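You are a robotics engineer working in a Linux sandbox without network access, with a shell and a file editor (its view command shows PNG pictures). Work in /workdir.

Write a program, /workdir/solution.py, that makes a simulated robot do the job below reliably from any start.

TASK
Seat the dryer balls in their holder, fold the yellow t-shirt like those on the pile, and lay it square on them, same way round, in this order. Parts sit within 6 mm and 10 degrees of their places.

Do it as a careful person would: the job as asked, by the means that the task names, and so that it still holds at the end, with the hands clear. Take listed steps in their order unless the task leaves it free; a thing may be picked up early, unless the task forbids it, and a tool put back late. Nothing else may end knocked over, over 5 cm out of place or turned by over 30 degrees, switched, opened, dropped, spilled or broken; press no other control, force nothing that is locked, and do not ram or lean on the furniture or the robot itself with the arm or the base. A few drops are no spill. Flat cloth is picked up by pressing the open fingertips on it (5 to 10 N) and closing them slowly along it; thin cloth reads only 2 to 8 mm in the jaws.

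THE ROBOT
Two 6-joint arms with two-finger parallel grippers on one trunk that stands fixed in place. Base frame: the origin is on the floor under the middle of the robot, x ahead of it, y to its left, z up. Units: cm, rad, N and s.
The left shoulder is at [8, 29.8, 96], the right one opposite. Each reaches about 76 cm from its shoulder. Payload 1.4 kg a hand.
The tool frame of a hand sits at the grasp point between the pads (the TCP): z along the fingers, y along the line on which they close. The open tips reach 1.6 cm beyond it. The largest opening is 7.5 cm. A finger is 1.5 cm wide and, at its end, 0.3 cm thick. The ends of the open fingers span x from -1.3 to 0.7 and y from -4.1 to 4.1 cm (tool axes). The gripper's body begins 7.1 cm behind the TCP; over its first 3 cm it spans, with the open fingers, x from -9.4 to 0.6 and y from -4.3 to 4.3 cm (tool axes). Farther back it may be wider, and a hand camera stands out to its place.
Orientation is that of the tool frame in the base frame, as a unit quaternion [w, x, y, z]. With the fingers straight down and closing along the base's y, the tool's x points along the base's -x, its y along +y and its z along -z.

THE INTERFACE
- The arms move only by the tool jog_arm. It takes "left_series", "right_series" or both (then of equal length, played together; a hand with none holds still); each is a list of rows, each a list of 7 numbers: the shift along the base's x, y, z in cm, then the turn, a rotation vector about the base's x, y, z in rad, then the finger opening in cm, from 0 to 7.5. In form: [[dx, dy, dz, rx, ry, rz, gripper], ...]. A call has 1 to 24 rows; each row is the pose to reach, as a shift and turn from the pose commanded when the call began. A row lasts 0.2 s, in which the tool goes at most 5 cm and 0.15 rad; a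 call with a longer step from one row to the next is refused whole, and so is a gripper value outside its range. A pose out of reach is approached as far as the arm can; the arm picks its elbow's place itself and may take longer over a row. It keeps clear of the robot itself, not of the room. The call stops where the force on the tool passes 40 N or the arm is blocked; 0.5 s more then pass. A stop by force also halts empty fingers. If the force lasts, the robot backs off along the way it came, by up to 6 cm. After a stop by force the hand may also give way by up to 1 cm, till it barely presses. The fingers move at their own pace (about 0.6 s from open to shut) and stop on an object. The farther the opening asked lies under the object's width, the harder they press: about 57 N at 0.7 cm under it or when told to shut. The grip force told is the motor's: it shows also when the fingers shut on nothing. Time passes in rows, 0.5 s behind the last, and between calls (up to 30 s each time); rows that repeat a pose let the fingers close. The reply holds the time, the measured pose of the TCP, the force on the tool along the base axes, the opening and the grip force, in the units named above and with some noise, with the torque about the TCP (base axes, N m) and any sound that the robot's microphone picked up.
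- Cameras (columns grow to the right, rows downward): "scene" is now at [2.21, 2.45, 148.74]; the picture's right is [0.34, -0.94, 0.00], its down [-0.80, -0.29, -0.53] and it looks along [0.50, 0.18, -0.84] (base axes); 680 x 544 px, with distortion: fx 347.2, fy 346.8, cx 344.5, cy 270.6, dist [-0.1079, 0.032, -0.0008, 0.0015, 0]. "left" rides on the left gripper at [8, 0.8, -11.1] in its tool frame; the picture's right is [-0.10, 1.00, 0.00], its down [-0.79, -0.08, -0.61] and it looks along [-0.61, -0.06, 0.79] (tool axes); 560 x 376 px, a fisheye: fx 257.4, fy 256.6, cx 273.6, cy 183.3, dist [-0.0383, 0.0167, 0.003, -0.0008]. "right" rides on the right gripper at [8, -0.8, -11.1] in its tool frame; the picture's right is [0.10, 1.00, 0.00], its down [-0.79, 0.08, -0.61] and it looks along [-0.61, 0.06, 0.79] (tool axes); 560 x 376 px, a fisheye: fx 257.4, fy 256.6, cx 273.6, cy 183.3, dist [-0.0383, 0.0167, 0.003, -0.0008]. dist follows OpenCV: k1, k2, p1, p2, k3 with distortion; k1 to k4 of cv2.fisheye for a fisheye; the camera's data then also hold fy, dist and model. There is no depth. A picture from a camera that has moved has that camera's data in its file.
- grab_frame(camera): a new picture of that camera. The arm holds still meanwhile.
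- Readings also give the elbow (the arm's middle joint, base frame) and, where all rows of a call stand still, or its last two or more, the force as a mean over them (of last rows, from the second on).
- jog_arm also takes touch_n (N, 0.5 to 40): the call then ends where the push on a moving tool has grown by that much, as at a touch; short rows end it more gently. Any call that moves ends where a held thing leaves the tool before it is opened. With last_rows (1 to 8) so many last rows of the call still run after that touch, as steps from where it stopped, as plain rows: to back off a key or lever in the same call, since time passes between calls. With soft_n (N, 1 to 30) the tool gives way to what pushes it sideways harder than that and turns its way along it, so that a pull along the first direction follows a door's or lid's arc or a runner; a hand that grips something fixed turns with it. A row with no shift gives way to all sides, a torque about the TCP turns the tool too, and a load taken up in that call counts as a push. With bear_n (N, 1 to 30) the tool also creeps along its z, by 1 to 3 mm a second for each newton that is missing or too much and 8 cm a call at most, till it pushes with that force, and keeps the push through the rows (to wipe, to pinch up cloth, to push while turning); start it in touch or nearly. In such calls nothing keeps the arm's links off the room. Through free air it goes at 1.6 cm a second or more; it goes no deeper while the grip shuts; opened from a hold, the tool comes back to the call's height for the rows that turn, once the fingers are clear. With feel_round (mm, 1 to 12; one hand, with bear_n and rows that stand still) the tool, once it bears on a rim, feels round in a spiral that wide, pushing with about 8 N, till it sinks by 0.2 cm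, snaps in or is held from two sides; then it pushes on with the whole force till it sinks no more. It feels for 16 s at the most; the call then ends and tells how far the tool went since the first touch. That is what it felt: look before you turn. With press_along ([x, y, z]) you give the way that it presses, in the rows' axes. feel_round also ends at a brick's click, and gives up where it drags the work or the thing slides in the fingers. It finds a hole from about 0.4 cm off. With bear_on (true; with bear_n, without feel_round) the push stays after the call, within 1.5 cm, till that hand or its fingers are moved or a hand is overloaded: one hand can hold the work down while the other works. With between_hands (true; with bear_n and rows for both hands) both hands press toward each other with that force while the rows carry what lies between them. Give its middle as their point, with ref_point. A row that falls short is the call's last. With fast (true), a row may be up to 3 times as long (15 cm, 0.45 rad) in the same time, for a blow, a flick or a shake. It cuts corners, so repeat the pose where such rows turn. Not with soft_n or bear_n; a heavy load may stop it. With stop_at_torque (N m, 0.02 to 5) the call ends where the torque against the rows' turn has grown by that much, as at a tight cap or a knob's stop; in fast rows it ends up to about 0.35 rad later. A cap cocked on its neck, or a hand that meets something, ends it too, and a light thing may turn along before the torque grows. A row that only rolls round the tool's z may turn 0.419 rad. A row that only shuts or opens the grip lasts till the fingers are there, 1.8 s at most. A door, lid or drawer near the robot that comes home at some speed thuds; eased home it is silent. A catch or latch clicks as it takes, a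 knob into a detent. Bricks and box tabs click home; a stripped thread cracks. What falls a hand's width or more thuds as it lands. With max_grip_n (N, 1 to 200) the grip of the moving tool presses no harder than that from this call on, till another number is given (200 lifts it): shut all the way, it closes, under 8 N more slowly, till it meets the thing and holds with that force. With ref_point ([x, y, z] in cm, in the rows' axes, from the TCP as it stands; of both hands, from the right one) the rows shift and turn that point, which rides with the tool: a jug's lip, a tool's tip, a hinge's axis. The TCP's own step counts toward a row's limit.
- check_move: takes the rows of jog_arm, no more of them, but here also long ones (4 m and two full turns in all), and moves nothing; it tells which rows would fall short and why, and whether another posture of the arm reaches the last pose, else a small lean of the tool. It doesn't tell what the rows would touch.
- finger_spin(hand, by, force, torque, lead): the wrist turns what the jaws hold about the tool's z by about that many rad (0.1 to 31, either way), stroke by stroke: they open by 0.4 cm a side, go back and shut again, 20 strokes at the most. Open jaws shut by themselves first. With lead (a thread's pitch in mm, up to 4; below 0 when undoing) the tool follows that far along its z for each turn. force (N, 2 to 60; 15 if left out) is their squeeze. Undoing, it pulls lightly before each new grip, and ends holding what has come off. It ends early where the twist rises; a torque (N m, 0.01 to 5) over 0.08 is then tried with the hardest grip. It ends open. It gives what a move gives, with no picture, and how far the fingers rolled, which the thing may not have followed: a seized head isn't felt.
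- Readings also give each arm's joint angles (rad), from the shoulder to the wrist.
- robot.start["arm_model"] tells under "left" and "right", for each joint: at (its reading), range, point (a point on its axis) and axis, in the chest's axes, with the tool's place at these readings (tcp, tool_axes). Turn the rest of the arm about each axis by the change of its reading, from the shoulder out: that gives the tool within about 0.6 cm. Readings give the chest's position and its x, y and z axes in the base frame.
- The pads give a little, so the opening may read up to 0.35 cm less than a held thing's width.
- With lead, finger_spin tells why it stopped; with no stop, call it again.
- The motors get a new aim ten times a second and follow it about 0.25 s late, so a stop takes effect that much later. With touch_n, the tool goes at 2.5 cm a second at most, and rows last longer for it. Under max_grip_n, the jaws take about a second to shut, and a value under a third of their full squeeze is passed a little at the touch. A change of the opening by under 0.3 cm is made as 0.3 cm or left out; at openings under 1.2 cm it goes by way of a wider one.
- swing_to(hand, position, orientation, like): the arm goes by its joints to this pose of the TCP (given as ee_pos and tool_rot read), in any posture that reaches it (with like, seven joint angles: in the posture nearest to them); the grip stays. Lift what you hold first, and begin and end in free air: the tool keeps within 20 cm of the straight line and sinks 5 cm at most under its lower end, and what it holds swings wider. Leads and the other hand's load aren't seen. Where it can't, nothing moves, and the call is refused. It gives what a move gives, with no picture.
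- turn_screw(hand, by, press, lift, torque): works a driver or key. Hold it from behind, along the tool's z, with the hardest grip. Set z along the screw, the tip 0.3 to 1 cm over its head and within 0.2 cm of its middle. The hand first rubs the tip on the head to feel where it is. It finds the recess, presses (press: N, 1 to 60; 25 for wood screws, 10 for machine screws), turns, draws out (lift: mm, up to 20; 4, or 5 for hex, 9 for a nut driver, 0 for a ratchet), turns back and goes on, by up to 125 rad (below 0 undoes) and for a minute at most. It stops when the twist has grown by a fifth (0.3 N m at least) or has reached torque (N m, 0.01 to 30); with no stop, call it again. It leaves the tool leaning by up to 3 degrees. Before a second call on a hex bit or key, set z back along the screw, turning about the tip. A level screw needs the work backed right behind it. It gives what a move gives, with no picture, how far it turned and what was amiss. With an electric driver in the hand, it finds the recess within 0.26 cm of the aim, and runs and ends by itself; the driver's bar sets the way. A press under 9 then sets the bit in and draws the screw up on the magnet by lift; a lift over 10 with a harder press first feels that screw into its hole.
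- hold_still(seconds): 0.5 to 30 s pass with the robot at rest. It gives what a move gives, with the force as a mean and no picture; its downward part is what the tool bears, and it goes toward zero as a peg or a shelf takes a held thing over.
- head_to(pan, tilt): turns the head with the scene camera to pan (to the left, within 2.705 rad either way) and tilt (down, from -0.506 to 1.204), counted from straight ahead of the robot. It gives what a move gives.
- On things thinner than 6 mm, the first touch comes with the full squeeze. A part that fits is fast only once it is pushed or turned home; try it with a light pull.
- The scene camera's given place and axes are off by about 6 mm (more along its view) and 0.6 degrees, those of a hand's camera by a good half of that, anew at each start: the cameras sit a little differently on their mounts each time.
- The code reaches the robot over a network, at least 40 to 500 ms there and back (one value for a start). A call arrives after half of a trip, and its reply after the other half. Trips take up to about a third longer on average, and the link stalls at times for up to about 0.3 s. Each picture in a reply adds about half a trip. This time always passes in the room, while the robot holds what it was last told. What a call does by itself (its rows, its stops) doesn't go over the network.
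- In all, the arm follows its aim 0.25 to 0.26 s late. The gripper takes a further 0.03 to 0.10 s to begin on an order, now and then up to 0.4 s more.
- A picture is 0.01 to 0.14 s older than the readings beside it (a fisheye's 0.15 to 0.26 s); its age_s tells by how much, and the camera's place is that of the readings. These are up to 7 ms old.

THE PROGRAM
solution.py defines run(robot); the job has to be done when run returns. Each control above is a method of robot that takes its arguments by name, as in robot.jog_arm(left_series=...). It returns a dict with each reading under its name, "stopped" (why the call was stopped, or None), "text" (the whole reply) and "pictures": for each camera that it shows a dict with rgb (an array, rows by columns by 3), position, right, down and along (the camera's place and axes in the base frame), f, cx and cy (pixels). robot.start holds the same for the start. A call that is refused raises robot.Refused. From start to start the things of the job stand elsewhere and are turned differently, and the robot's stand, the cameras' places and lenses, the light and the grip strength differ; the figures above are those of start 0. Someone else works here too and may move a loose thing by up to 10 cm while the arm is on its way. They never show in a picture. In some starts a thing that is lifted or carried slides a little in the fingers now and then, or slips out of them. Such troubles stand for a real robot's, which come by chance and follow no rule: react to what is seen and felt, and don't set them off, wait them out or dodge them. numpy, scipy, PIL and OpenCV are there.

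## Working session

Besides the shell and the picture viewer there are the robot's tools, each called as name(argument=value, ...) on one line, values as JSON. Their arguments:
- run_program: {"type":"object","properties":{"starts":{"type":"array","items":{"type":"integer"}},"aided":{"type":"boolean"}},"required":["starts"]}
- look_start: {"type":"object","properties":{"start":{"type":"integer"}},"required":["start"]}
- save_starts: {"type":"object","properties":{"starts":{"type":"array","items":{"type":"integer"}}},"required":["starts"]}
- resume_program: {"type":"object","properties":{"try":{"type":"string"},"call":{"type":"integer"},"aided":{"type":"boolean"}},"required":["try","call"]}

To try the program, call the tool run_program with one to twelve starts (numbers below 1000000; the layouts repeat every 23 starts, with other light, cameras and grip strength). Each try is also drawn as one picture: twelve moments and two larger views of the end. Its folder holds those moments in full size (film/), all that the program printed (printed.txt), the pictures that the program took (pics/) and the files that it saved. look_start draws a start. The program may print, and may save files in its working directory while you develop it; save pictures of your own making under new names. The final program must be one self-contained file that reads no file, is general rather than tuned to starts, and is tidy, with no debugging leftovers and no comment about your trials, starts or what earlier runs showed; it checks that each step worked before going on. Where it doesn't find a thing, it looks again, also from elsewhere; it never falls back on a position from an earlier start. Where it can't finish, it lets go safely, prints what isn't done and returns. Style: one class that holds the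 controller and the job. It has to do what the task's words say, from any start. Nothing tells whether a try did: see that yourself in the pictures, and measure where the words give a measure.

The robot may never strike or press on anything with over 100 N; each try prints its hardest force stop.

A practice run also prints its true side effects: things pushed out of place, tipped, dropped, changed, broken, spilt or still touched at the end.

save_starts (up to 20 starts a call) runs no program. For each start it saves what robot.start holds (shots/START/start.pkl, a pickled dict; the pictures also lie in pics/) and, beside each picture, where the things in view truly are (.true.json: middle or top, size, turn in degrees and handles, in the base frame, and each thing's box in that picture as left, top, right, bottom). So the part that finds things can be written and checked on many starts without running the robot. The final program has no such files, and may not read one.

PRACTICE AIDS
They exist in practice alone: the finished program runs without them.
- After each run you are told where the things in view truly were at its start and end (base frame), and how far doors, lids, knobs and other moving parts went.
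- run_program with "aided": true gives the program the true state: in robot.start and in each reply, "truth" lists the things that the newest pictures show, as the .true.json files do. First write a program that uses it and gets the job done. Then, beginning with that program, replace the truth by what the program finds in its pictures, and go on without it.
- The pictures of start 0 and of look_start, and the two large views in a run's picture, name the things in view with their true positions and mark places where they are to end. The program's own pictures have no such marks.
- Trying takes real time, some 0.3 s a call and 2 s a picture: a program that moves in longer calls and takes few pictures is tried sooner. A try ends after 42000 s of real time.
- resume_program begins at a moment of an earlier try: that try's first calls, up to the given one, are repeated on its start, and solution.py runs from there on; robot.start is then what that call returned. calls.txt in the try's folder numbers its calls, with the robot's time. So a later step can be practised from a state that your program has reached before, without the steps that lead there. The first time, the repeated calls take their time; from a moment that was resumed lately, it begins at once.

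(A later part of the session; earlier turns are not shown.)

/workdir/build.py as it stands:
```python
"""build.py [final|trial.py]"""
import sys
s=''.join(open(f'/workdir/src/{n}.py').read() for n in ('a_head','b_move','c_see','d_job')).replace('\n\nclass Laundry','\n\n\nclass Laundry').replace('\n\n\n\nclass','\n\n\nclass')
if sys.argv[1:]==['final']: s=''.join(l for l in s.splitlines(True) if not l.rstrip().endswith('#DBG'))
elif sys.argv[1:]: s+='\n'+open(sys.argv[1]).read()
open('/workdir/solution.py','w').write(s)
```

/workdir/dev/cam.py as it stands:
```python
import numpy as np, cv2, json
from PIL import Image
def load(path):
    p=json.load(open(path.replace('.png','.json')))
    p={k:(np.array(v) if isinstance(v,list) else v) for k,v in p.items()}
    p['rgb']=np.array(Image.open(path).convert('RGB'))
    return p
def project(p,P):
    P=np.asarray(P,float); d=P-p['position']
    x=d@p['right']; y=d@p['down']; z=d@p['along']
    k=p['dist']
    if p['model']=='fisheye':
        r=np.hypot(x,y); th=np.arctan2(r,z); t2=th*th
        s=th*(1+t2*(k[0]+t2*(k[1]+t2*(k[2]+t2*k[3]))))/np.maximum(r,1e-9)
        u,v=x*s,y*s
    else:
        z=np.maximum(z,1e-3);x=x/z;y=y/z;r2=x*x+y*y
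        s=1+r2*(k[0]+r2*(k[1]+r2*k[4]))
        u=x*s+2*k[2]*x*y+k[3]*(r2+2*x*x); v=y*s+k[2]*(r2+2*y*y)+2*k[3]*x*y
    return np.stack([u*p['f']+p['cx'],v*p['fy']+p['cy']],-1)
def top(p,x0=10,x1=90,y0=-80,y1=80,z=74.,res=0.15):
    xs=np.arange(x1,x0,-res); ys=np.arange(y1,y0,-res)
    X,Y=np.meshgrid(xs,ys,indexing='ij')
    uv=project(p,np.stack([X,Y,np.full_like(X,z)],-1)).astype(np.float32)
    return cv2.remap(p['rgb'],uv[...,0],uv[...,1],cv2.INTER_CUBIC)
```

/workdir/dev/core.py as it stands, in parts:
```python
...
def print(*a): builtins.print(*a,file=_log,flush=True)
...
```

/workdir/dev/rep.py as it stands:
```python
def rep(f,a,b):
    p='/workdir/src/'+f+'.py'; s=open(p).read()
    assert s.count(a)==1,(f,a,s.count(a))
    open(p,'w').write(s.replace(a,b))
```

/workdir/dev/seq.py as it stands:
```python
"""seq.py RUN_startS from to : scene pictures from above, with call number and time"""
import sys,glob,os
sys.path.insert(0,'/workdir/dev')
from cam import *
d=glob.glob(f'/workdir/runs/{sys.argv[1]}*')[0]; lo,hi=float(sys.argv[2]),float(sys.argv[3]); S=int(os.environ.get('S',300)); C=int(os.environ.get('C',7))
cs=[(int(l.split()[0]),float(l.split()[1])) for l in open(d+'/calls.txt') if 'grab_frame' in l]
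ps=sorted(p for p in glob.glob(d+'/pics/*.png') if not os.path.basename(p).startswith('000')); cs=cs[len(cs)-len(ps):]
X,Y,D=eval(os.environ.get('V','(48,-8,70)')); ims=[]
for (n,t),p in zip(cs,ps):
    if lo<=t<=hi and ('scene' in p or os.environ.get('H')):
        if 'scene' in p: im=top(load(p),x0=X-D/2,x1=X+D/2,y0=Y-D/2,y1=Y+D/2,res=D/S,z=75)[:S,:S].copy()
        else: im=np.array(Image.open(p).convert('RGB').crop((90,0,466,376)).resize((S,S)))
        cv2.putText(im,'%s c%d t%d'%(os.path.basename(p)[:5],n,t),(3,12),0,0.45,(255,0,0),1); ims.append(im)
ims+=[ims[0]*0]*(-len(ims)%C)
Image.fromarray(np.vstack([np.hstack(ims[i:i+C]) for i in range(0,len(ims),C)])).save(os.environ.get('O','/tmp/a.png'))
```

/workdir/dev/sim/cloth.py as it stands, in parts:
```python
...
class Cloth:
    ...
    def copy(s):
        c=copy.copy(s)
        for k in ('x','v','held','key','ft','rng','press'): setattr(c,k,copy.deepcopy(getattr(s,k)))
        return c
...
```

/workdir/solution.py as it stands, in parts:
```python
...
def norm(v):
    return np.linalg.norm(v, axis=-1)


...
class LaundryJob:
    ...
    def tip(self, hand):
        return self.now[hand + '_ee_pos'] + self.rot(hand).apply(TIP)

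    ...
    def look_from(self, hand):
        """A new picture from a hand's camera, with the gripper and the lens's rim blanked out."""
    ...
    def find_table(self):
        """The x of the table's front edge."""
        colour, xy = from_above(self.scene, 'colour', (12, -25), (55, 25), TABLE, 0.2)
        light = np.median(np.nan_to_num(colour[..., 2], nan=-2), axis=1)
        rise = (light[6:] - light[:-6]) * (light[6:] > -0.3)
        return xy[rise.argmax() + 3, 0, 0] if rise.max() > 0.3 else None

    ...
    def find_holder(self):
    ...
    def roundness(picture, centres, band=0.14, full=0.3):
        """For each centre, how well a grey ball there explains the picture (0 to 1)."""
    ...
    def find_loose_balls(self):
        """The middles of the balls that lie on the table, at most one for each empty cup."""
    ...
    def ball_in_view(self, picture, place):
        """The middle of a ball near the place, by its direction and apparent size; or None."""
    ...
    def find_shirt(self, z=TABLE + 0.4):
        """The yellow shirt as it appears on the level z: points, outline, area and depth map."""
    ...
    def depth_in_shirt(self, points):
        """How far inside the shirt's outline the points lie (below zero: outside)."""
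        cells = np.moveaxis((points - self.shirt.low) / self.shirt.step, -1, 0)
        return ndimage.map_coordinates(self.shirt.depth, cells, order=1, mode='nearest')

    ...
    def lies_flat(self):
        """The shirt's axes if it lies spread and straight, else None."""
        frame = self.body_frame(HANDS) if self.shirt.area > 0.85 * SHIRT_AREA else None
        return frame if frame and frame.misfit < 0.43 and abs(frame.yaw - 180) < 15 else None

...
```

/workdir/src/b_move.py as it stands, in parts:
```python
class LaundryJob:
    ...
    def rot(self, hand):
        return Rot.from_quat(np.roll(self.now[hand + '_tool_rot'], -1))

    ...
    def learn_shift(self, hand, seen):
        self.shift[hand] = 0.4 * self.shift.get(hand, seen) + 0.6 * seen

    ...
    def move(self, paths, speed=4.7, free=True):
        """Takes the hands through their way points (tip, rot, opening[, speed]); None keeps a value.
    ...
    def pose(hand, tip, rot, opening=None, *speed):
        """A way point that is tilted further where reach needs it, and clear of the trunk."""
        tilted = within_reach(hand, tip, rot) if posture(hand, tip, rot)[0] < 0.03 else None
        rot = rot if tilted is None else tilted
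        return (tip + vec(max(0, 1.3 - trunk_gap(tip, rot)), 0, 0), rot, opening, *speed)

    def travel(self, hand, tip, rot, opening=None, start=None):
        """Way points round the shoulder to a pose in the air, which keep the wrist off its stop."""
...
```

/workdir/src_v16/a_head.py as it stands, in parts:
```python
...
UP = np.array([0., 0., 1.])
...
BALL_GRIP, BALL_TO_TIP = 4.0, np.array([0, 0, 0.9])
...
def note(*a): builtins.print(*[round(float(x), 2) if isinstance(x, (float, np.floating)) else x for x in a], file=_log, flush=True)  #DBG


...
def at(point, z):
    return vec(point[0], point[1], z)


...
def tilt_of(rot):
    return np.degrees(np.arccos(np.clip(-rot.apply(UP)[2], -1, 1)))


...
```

View /tmp/a.png

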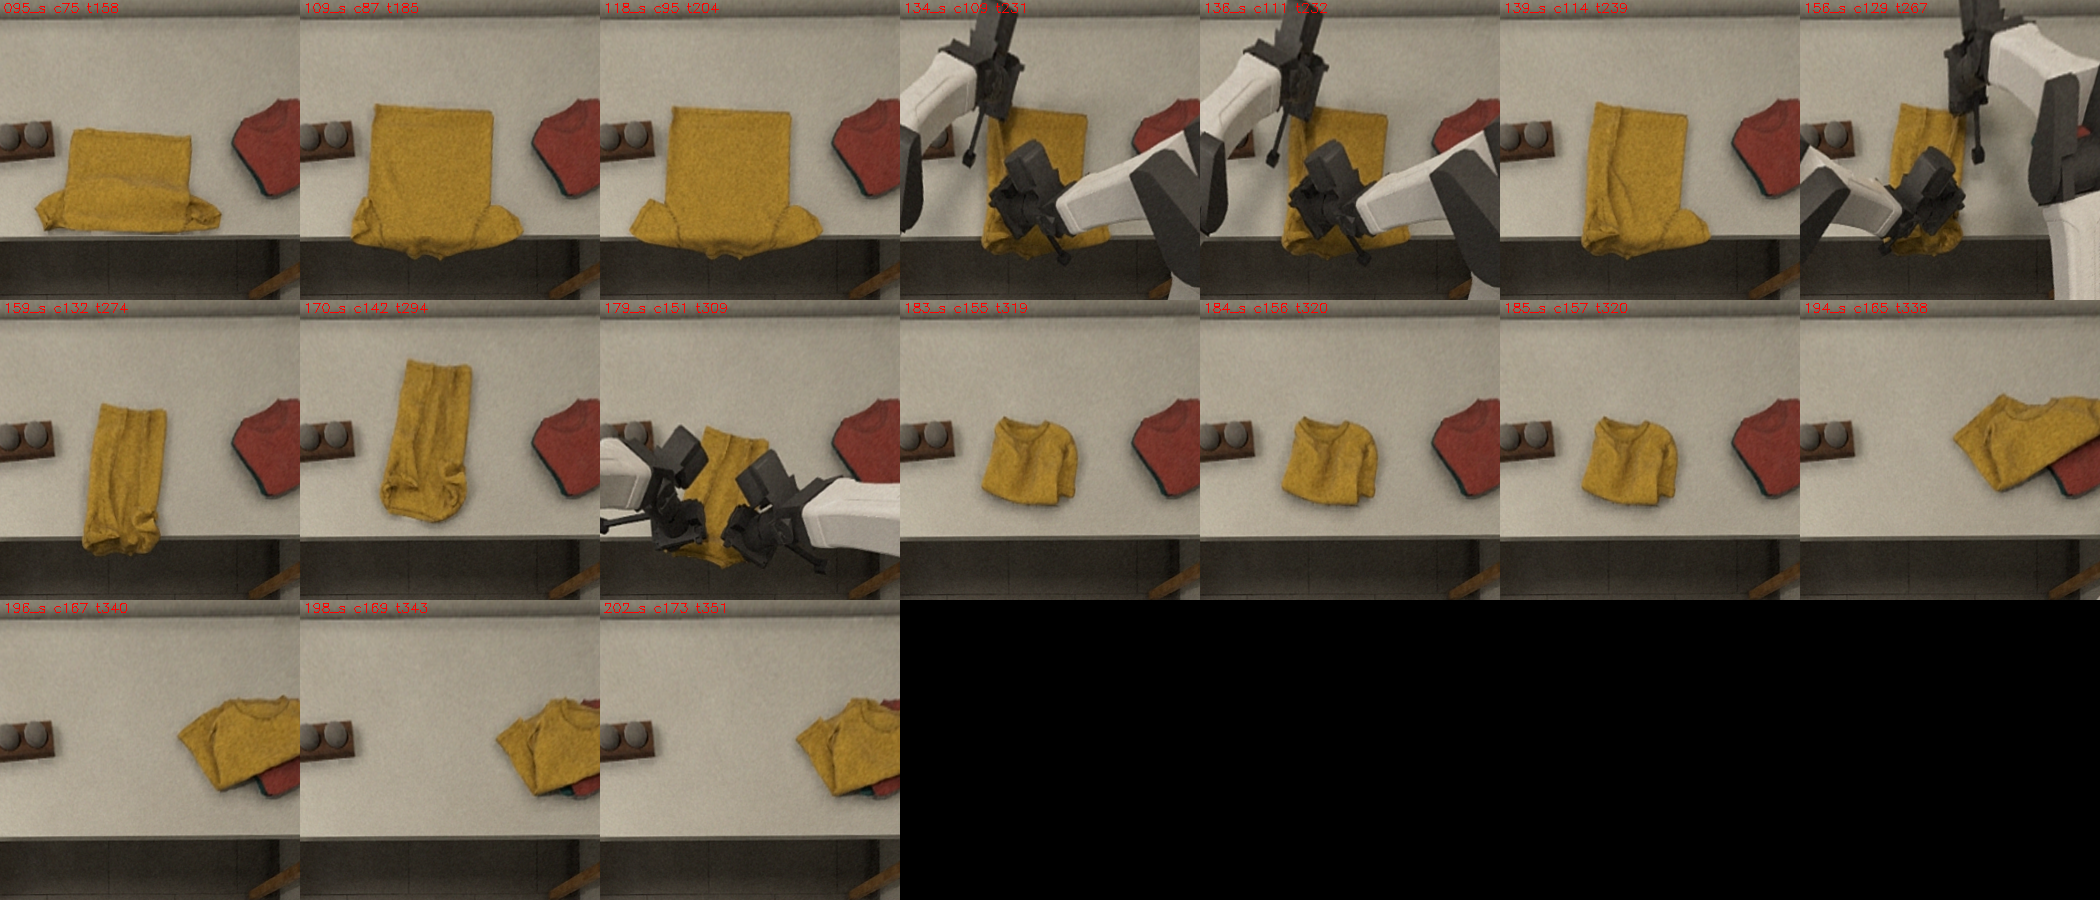

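View /tmp/b.png

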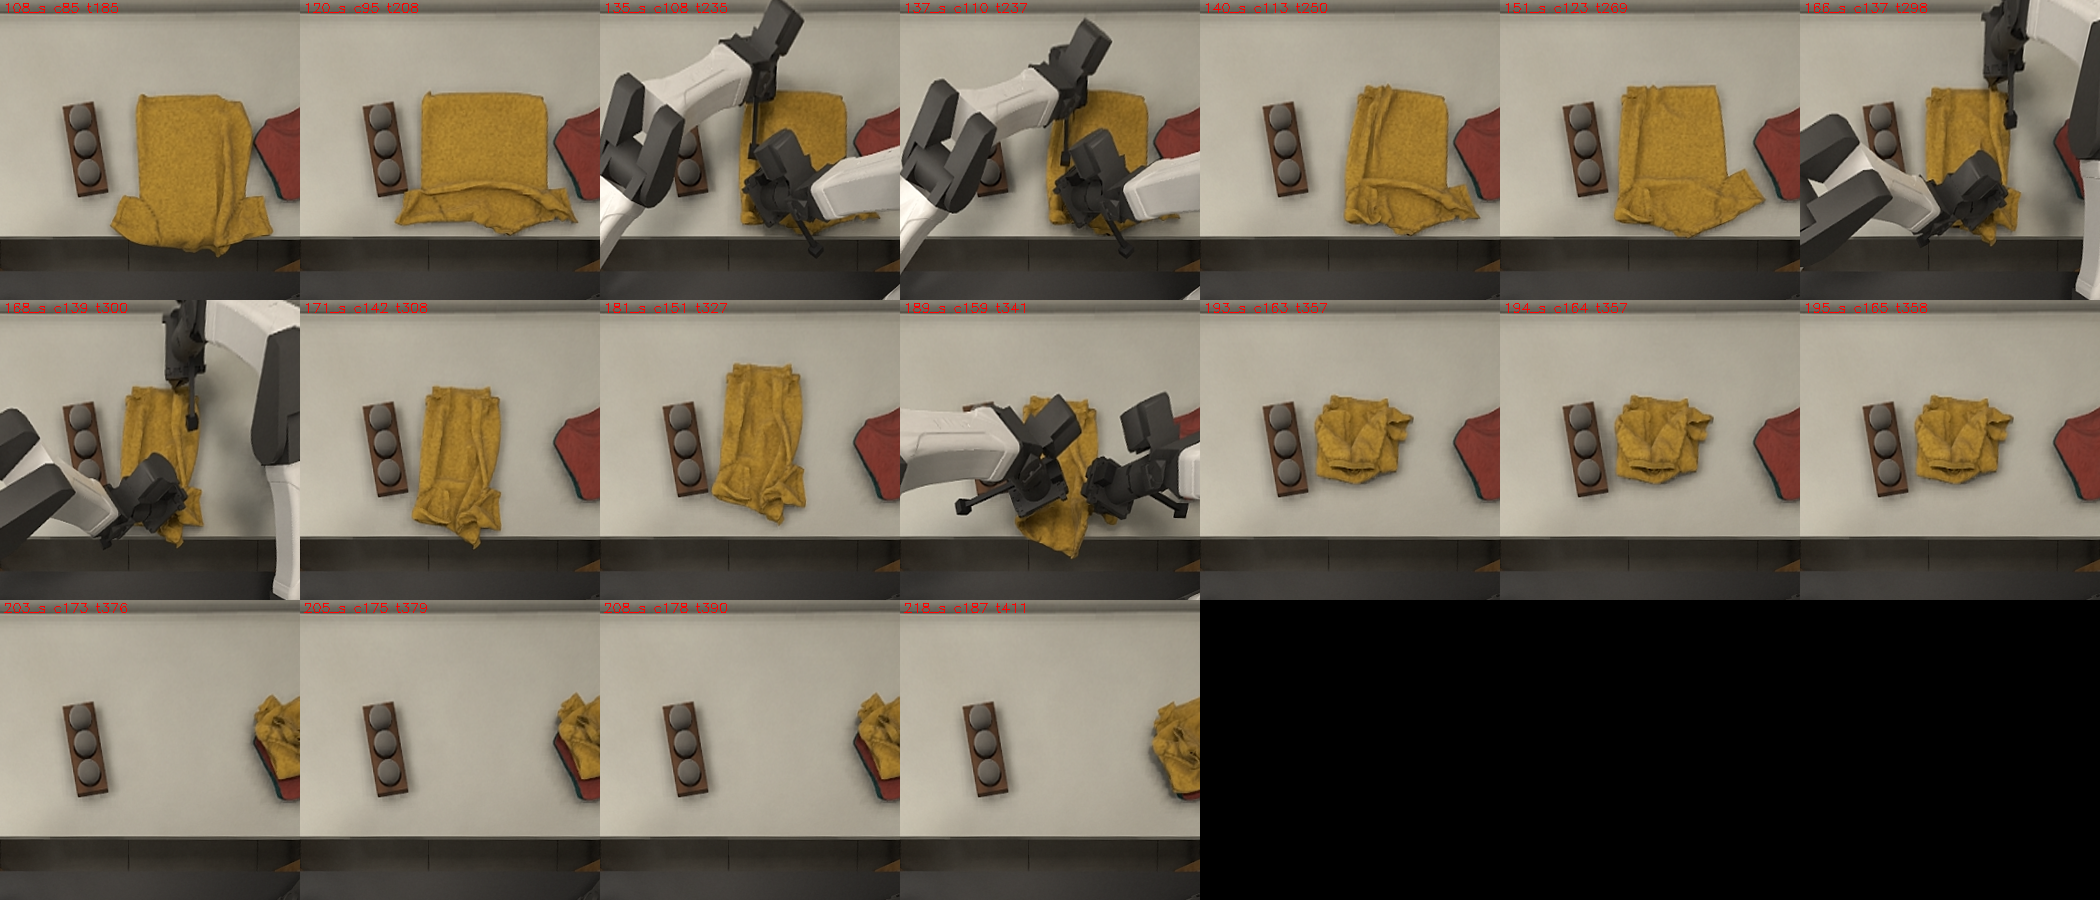

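```bash
cd /workdir && H=1 S=340 C=6 V='(48,25,60)' python3 dev/seq.py 053_start589 0 46; for s in 576 579 582 585 597; do awk 'NR<22{printf "%.1f%s ", $2-p,substr($4,1,1); p=$2}END{print ""}' runs/053_start$s/calls.txt; done;  awk 'NR<22{printf "%.1f%s ", $2-p,substr($4,1,1); p=$2}END{print ""}' runs/053_start589/calls.txt; ls runs/053_start589/film; cat runs/053_start589/pics/00[5-9]*left.json 2>/dev/null | tr -d ' \n' | cut -c1-900; ls runs/053_start589/pics | head -30 | tr '\n' ' '
```

```text
1.3h 3.3j 0.3g 2.7j 0.4g 4.7j 0.4g 1.8j 2.5j 2.9j 0.3g 2.0j 2.3j 3.7j 0.3g 4.9j 0.4g 1.9j 2.5j 3.0j 0.4g 
1.1h 3.0j 0.3g 2.5j 0.3g 3.1j 0.2g 1.6j 2.4j 2.3j 0.3g 1.7j 2.3j 3.6j 0.3g 4.5j 0.3g 1.6j 2.5j 2.9j 0.3g 
1.1h 2.6j 0.1g 2.3j 0.0g 3.7j 0.1g 1.4j 2.2j 2.2j 0.1g 1.5j 2.0j 2.6j 0.0g 4.5j 0.1g 1.5j 2.1j 3.2j 0.1g 
1.5h 3.4j 0.2g 2.4j 0.2g 4.0j 0.2g 1.7j 2.3j 3.4j 0.2g 1.8j 2.1j 2.8j 0.2g 4.8j 0.3g 1.7j 2.3j 4.4j 0.2g 
1.1h 2.9j 0.2g 2.3j 0.1g 3.7j 0.1g 1.5j 2.2j 2.2j 0.1g 1.5j 2.1j 3.2j 0.1g 3.9j 0.1g 1.5j 2.2j 2.2j 0.1g 
1.6h 3.4j 0.3g 2.4j 0.3g 3.7j 0.3g 1.9j 1.4j 3.6j 0.3g 4.1j 0.4g 1.8j 2.4j 3.1j 0.4g 1.8j 2.3j 3.8j 0.3g 
00_0s.png
01_25s.png
02_61s.png
03_82s.png
04_113s.png
05_148s.png
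06_186s.png
07_241s.png
08_308s.png
09_341s.png
10_363s.png
11_388s.png
{"position":[37.5,35.48,94.23],"right":[-0.0534,0.9986,-0.0],"down":[0.7852,0.0421,0.6178],"along":[0.617,0.033,-0.7863],"f":257.4,"cx":273.6,"cy":183.3,"fy":256.6,"dist":[-0.0383,0.0167,0.003,-0.0008],"model":"fisheye","age_s":0.236}
000_left.json 000_left.png 000_right.json 000_right.png 000_scene.json 000_scene.png 003_scene.json 003_scene.png 005_scene.json 005_scene.png 007_left.json 007_left.png 013_scene.json 013_scene.png 015_left.json 015_left.png 021_left.json 021_left.png 026_scene.json 026_scene.png 029_left.json 029_left.png 034_left.json 034_left.png 039_scene.json 039_scene.png 041_left.json 041_left.png 046_left.json 046_left.png 
```

View /tmp/a.png

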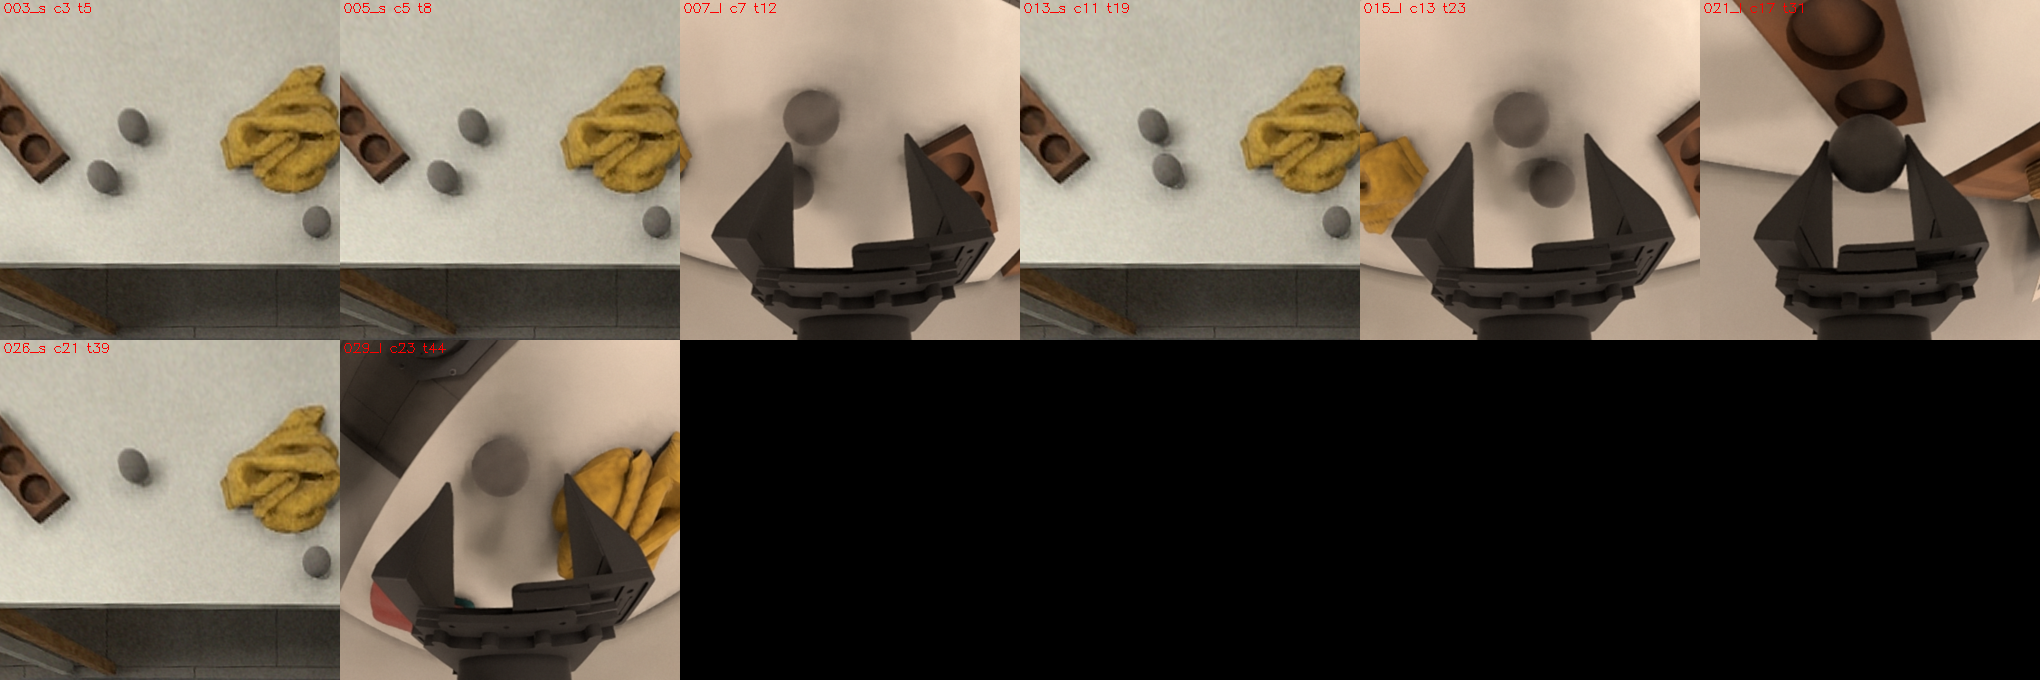

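View /workdir/runs/053_start589/film.png

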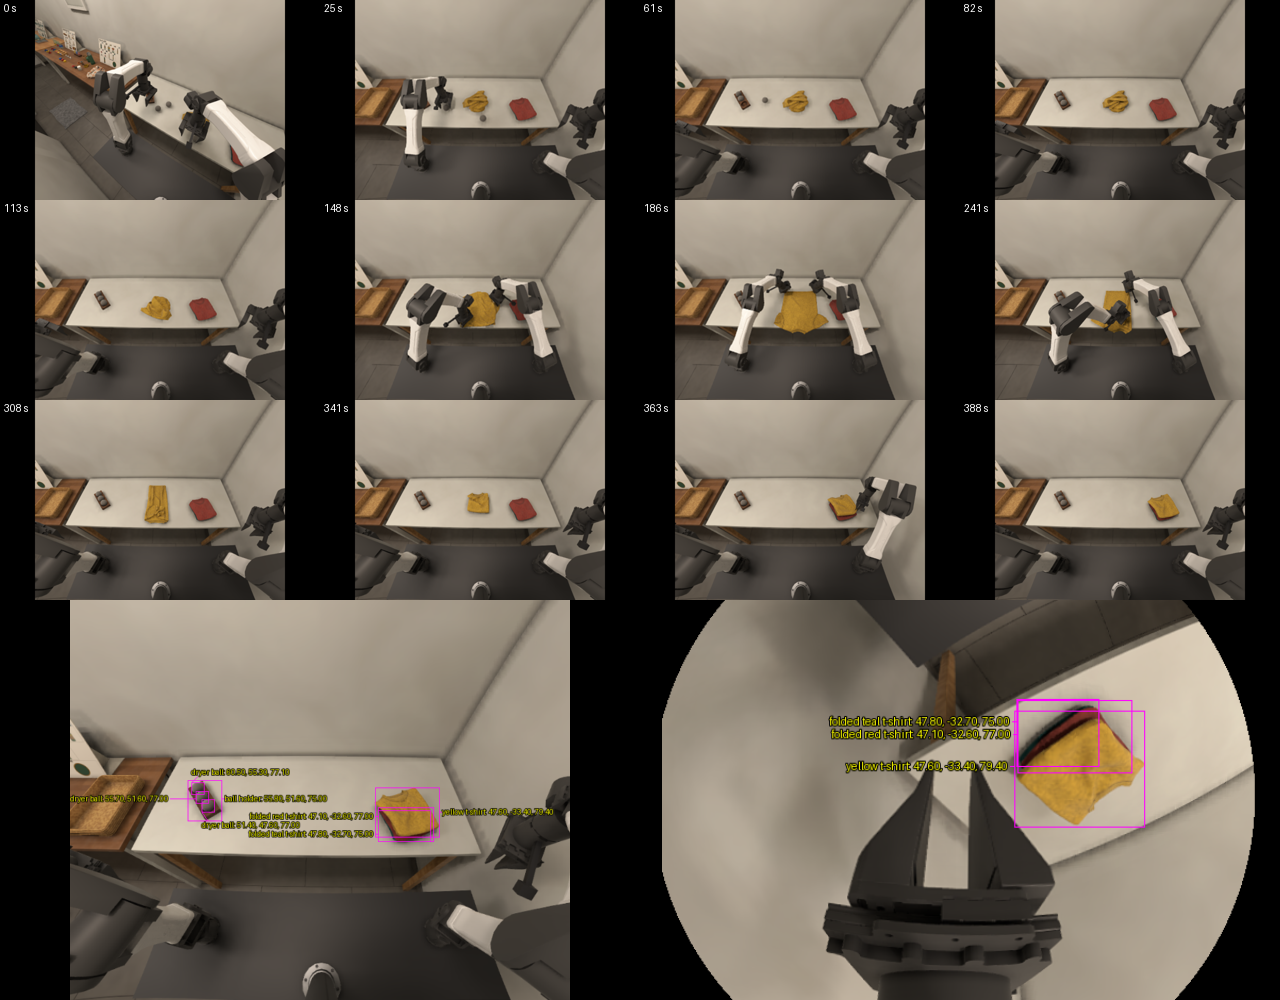

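```bash
cd /workdir && python3 build.py && cat > /tmp/b.py <<'EOF'
import sys,pickle,numpy as np
sys.path.insert(0,'/workdir/dev')
from cam import *
from scipy.spatial.transform import Rotation as Rot
g={}; exec(open('/workdir/solution.py').read(),g)
S=pickle.load(open('/workdir/shots/0/start.pkl','rb'))
d='/workdir/runs/053_start589/pics/'
class R:
    start=S
    def grab_frame(s,camera): return {'pictures':{camera:s.p}}
r=R(); j=g['LaundryJob'](r)
for sc,hp in (('005','007'),('013','015')):
    j.scene=g['develop'](load(d+sc+'_scene.png')); j.edge=j.find_table(); j.holder=j.find_holder(); B=j.find_loose_balls(); print(B)
    ball=min(B,key=lambda b:g['distance']('left',b))
    p=r.p=load(d+hp+'_left.png')
    T=np.array([[-0.10,1,0],[-0.79,-0.08,-0.61],[-0.61,-0.06,0.79]]); W=np.array([p['right'],p['down'],p['along']])
    Q=Rot.align_vectors(W,T)[0]; q=Q.as_quat(); tcp=p['position']-Q.apply([8,0.8,-11.1])
    j.now={**S,'left_ee_pos':tcp,'left_tool_rot':np.roll(q,1),'left_opening':7.5}
    print('tip',j.tip('left'),'ball',ball)
    pic=j.look_from('left'); print(j.ball_in_view(pic,ball))
    spots=ball+g['level'](g['grid'](12,0.3),0); s=j.roundness(pic,spots)
    for _ in range(3):
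        k=s.argmax(); print('  peak',spots[k],round(s[k],2)); s[np.linalg.norm(spots-spots[k],axis=1)<3]=0
EOF
python3 /tmp/b.py; grep -h 'ball seen' runs/04*/log.txt runs/05*/log.txt | python3 -c "
import sys,re,numpy as np
A=np.array([[float(x) for x in re.findall(r'-?\d+\.?\d*',l)] for l in sys.stdin])
n=np.linalg.norm(A[:,4:6],axis=1); print(len(A),np.percentile(n,[50,90,99]),np.sort(n)[-12:].round(1),np.sort(A[:,3])[:12])"; grep -h 'at ball' runs/04*/log.txt runs/05*/log.txt | python3 -c "
import sys,re,numpy as np
A=np.array([[float(x) for x in re.findall(r'-?\d+\.?\d*',l)] for l in sys.stdin])
dz=A[:,2]-A[:,5]; print(len(A),np.sort(dz)[[0,5,len(dz)//2]],np.sort(dz)[-10:].round(1),np.sort(A[:,-1])[-10:])"; grep -c 'no ball' runs/04*/log.txt runs/05*/log.txt | grep -v ':0' | wc -l; ls -d runs/04*/log.txt runs/05*/log.txt | wc -l
```

```text
[array([38.2, -0.9, 76.4]), array([54.6, 30.9, 76.4]), array([45.9, 36.1, 76.3])]
tip [45.9 36.  81.6] ball [45.9 36.1 76.3]
  ball seen [ 0.3 -3.   0. ] 0.91 fine [ 0.5 -3.1  0. ]
[46.4 33.  76.3]
  peak [46.2 33.1 76.3] 0.91
  peak [54.3 30.7 76.3] 0.5
  peak [50.7 31.6 76.3] 0.33
[array([38.2, -0.9, 76.4]), array([54.7, 30.9, 76.4]), array([47.1, 28.4, 76.3])]
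tip [46.9 28.6 81.7] ball [47.1 28.4 76.3]
  ball seen [ 0.3 -0.3  0. ] 0.92 fine [ 0.3 -0.3  0.2]
[47.4 28.1 76.6]
  peak [54.9 30.2 76.3] 0.95
  peak [47.4 28.1 76.3] 0.92
  peak [49.8 32.  76.3] 0.4
578 [0.53851648 1.41421356 2.73190822] [2.4 2.4 2.5 2.5 2.5 2.7 2.9 3.2 4.2 4.7 4.7 5.2] [0.52 0.59 0.6  0.6  0.61 0.62 0.63 0.65 0.65 0.65 0.66 0.66]
578 [-0.4 -0.3  0.1] [0.5 0.5 0.6 0.6 0.6 0.6 0.7 0.8 1.3 1.7] [1.7 1.7 1.8 2.  2.  2.  2.  2.8 5.9 8.7]
8
145
```

```bash
cd /workdir && cp -r src src_v17 && python3 - <<'EOF'
import sys
sys.path.insert(0,'/workdir/dev')
from rep import rep
rep('d_job',"""        self.move({hand: self.travel(hand, place + 11 * UP, rot, 7.5) + [self.pose(hand, place + 5 * UP, rot)]})
        seen = self.ball_in_view(self.look_from(hand), place)
        if seen is None:
            return False
        if norm(seen - place) < 3:
            self.learn_shift(hand, (seen - ball)[:2])
        tip = seen + rot.apply(BALL_TO_TIP)
        if not self.move({hand: [self.pose(hand, tip + 4 * UP, rot), self.pose(hand, tip, rot, None, 1.5)]}):
            return False
        note('  at ball', hand, self.tip(hand), 'want', tip, 'yaw', yaw - facing, 'tilt', tilt_of(rot), self.now[hand + '_contact_force'])  #DBG
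        self.move({hand: [(tip, None, None)] + [(tip + 0.1 * k * UP, None, BALL_GRIP) for k in (1, 0, 1, 0)]
""","""        self.move({hand: self.travel(hand, place + 11 * UP, rot, 7.5) + [self.pose(hand, place + 5 * UP, rot)]})
        seen = self.ball_in_view(self.look_from(hand), place)
        if seen is not None and norm(seen - place) > 1.5:  # it may have been moved, and may still roll
            self.move({hand: [self.pose(hand, at(seen, place[2] + 5), rot, None, 1.5)]})
            again = self.ball_in_view(self.look_from(hand), at(seen, place[2]))
            seen = again if again is not None and norm((again - seen)[:2]) < 1 else None
        if seen is None:
            return False
        if norm(seen - place) < 3:
            self.learn_shift(hand, (seen - ball)[:2])
        tip = seen + rot.apply(BALL_TO_TIP)
        down = self.move({hand: [self.pose(hand, tip + 4 * UP, rot), self.pose(hand, tip, rot, None, 1.0)]}, free=False)
        note('  at ball', hand, self.tip(hand), 'want', tip, 'yaw', yaw - facing, 'tilt', tilt_of(rot), self.now[hand + '_contact_force'])  #DBG
        if not down or self.tip(hand)[2] > tip[2] + 1.8:  # a finger stands on something
            return False
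        self.sag[hand] = self.tip(hand) - self.aim[hand][0]
        self.move({hand: [(tip, None, None)] + [(tip + 0.1 * k * UP, None, BALL_GRIP) for k in (1, 0, 1, 0)]
""")
EOF
S=420 C=5 H=1 V='(50,-8,44)' python3 dev/seq.py 053_start584 204 320
```

```text
(no output)
```

View /tmp/a.png

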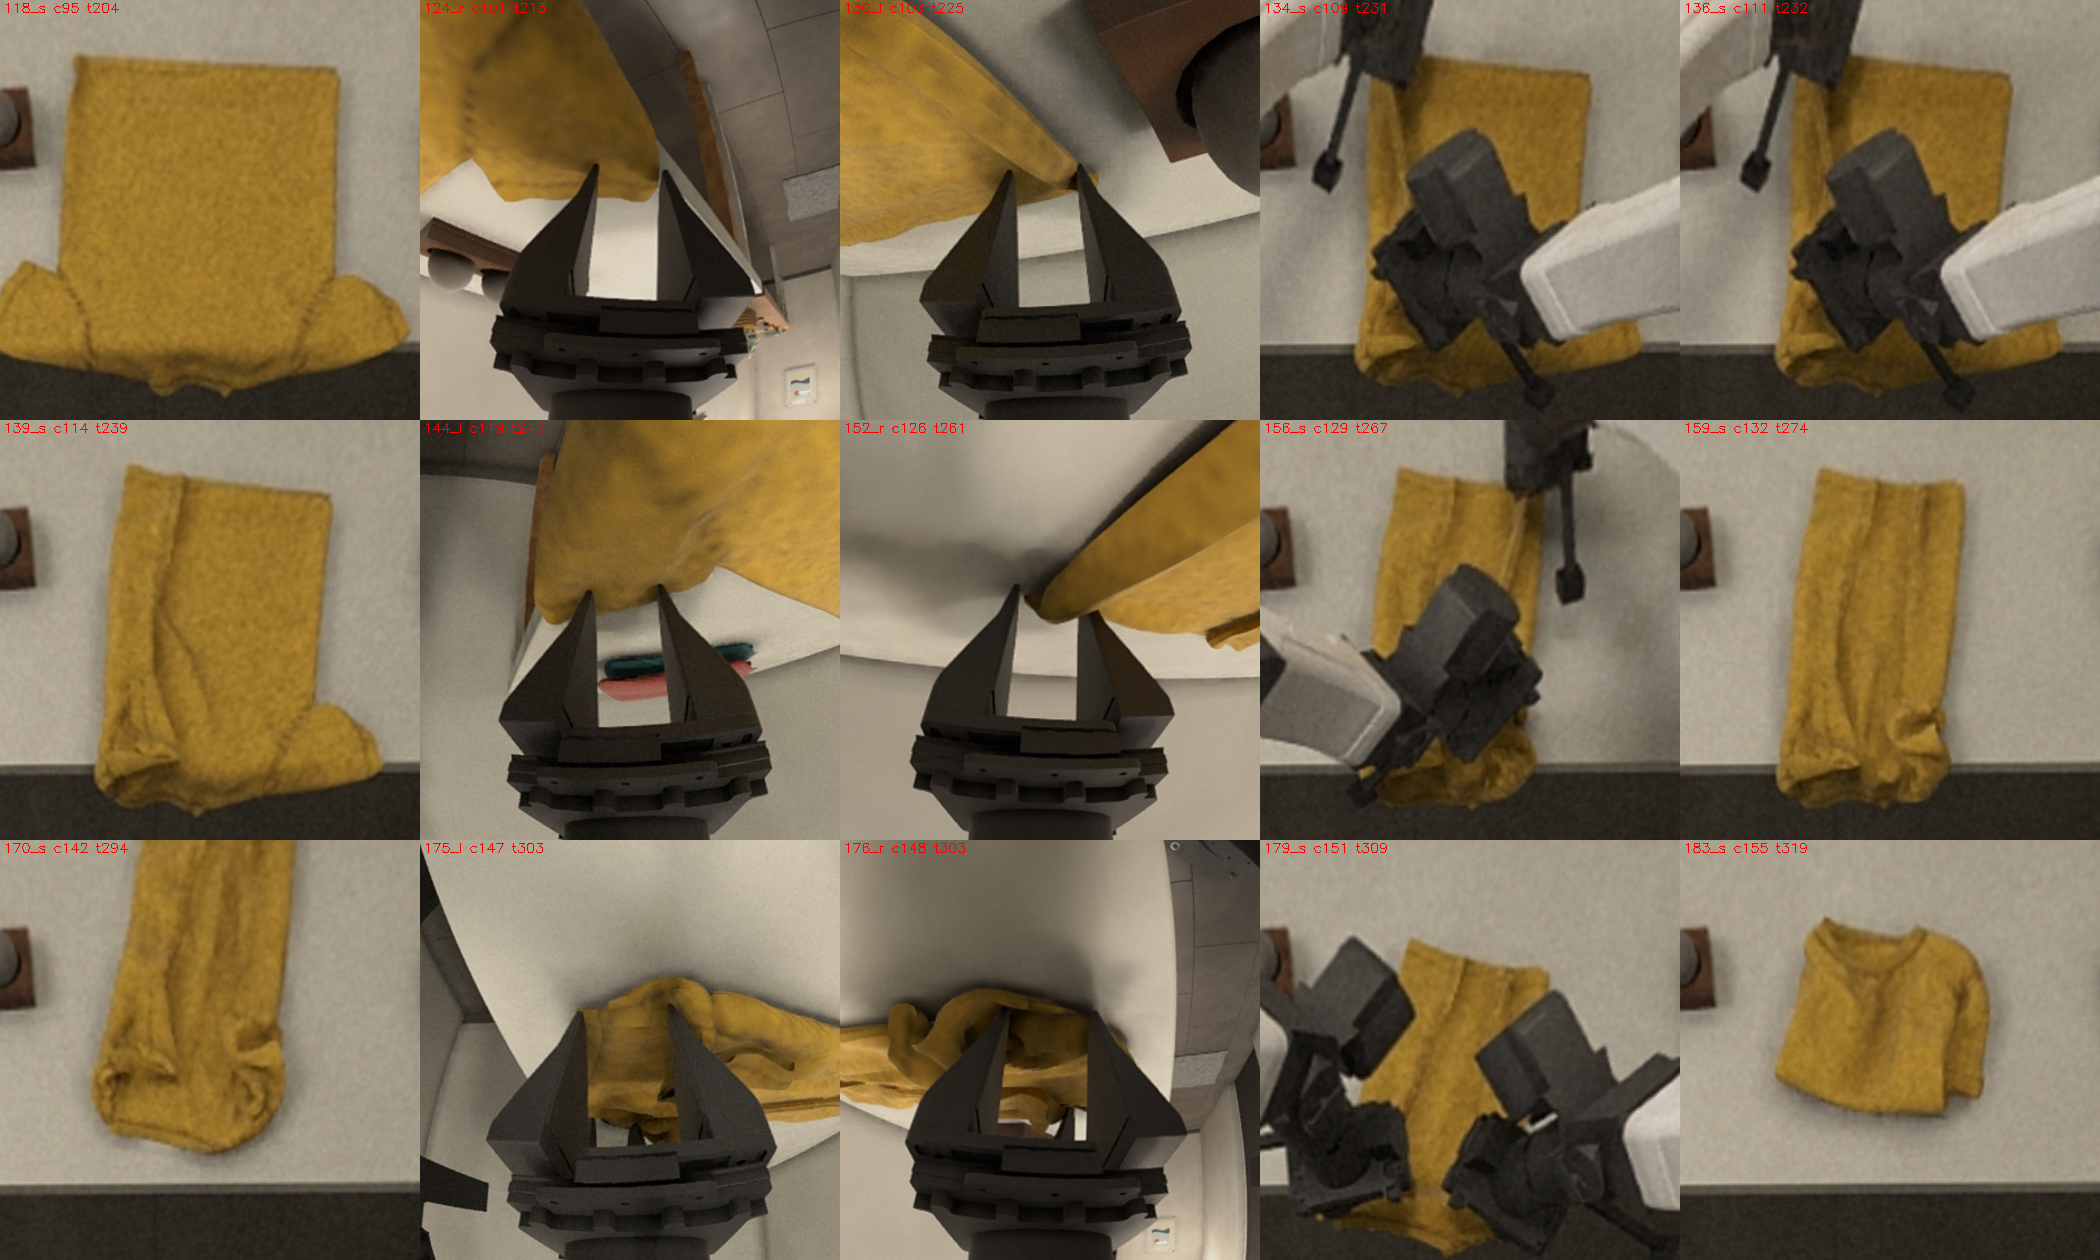

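```bash
cd /workdir && python3 build.py && cat > dev/flat2.py <<'EOF'
import sys,glob,os,pickle,numpy as np
sys.path.insert(0,'/workdir/dev')
from cam import *
from scipy import ndimage
g={}; exec(open('/workdir/solution.py').read(),g); g['note']=lambda *a:None
class R: start=pickle.load(open('/workdir/shots/0/start.pkl','rb'))
out=[]
for d in [d for r in sys.argv[2:] for d in sorted(glob.glob(f'/workdir/runs/{r}*'))]:
    ps=sorted(p for p in glob.glob(d+'/pics/*_scene.png') if not os.path.basename(p).startswith('000'))
    if len(ps)<12: continue
    j=g['LaundryJob'](R()); j.scene=g['develop'](load(ps[0])); j.edge=j.find_table(); n=0
    for p in ps[7:]:
        j.scene=g['develop'](load(p)); j.shirt=j.find_shirt()
        if j.shirt is None or j.shirt.area<0.85*1095:
            if n and j.shirt is not None and j.shirt.area<800: break
            continue
        try: f=j.lies_flat()
        except Exception: continue
        if not f: continue
        n+=1
        A,B=np.meshgrid(np.arange(-2,42,0.2),np.arange(-25,25,0.2),indexing='ij')
        xy=g['placed'](np.stack([A,B],-1),f.origin,f.yaw); P=g['level'](xy,74.4)
        out.append(dict(name=os.path.basename(d)[9:]+'_'+os.path.basename(p)[:3],edge=j.edge,f=f,area=j.shirt.area,shade=g['sample'](j.scene,'colour',P)[...,2],depth=j.depth_in_shirt(xy),x=xy[...,0],
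            rgb=g['sample']({**j.scene,'c':j.scene['rgb'].astype(np.float32)},'c',P).astype(np.uint8)))
pickle.dump(out,open(sys.argv[1],'wb'))
EOF
time (python3 dev/flat2.py /tmp/f1.pkl 046 047 048 049 & python3 dev/flat2.py /tmp/f2.pkl 050 051 052 053; wait)
cat > /tmp/f.py <<'EOF'
import pickle,numpy as np,cv2
from PIL import Image
from scipy import ndimage
D=pickle.load(open('/tmp/f1.pkl','rb'))+pickle.load(open('/tmp/f2.pkl','rb'))
a=np.arange(-2,42,0.2); b=np.arange(-25,25,0.2)
for e in D:
    s=e['shade']; inner=(e['depth']>1.5)&(e['x']>e['edge']+1.5)&(abs(b)<10)[None]&((a>3)&(a<30))[:,None]
    s1=ndimage.gaussian_filter(s,(1,4)); ridge=ndimage.grey_closing(s1,(15,1))-s1
    col=np.where(inner,ridge,0).max(0)[abs(b)<10]; e['ridge']=np.median(col)
    sh=np.array([np.interp(abs(y),(0,2,5,13),(36.3,36.3,37.3,32.5)) for y in b]); reach=np.array([a[e['depth'][:,k]>0].max(initial=0) for k in range(len(b))])
    ae=np.array([a[e['x'][:,k]>e['edge']].max(initial=0) for k in range(len(b))]); e['short']=np.mean(np.maximum(0,np.minimum(sh,ae)-reach)[abs(b)<13])
print(len(D)); ims=[]
for key in('ridge','short'):
    D.sort(key=lambda e:-e[key]); print(key,np.percentile([e[key] for e in D],(50,90)))
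    for e in D[:12]:
        print('  ',e['name'],'ridge %.3f short %.2f misfit %.2f area %d'%(e['ridge'],e['short'],e['f'].misfit,e['area']))
        im=e['rgb'].copy(); cv2.putText(im,e['name']+' %.2f'%e[key],(3,12),0,0.45,(255,0,0),1); ims.append(im)
Image.fromarray(np.vstack([np.hstack(ims[k:k+6]) for k in range(0,24,6)])).save('/tmp/a.png')
EOF
python3 /tmp/f.py
```

```text
188
ridge [0.03052383 0.03613462]
   587_120 ridge 0.299 short 2.77 misfit 0.30 area 980
   484_144 ridge 0.068 short 0.00 misfit 0.23 area 1157
   506_115 ridge 0.062 short 0.03 misfit 0.30 area 1112
   523_131 ridge 0.058 short 0.01 misfit 0.23 area 1168
   586_128 ridge 0.056 short 0.00 misfit 0.23 area 1214
   507_130 ridge 0.050 short 0.26 misfit 0.26 area 1111
   513_182 ridge 0.049 short 0.11 misfit 0.33 area 1111
   570_112 ridge 0.049 short 0.01 misfit 0.28 area 1140
   477_116 ridge 0.048 short 0.00 misfit 0.23 area 1181
   517_128 ridge 0.045 short 0.00 misfit 0.23 area 1190
   585_116 ridge 0.043 short 0.00 misfit 0.29 area 1231
   544_117 ridge 0.041 short 0.00 misfit 0.20 area 1185
short [0.         0.23823077]
   587_120 ridge 0.299 short 2.77 misfit 0.30 area 980
   513_145 ridge 0.030 short 0.91 misfit 0.38 area 1087
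   545_115 ridge 0.033 short 0.90 misfit 0.36 area 1035
   467_123 ridge 0.033 short 0.86 misfit 0.37 area 1118
   467_145 ridge 0.032 short 0.59 misfit 0.36 area 1103
   438_126 ridge 0.034 short 0.59 misfit 0.26 area 1076
   513_190 ridge 0.028 short 0.58 misfit 0.29 area 1094
   522_124 ridge 0.030 short 0.55 misfit 0.28 area 1083
   513_158 ridge 0.028 short 0.53 misfit 0.34 area 1112
   513_129 ridge 0.030 short 0.52 misfit 0.32 area 1075
   513_137 ridge 0.026 short 0.49 misfit 0.25 area 1108
   526_115 ridge 0.028 short 0.49 misfit 0.22 area 1125
real	0m39.157s
user	1m11.076s
sys	0m4.023s
```

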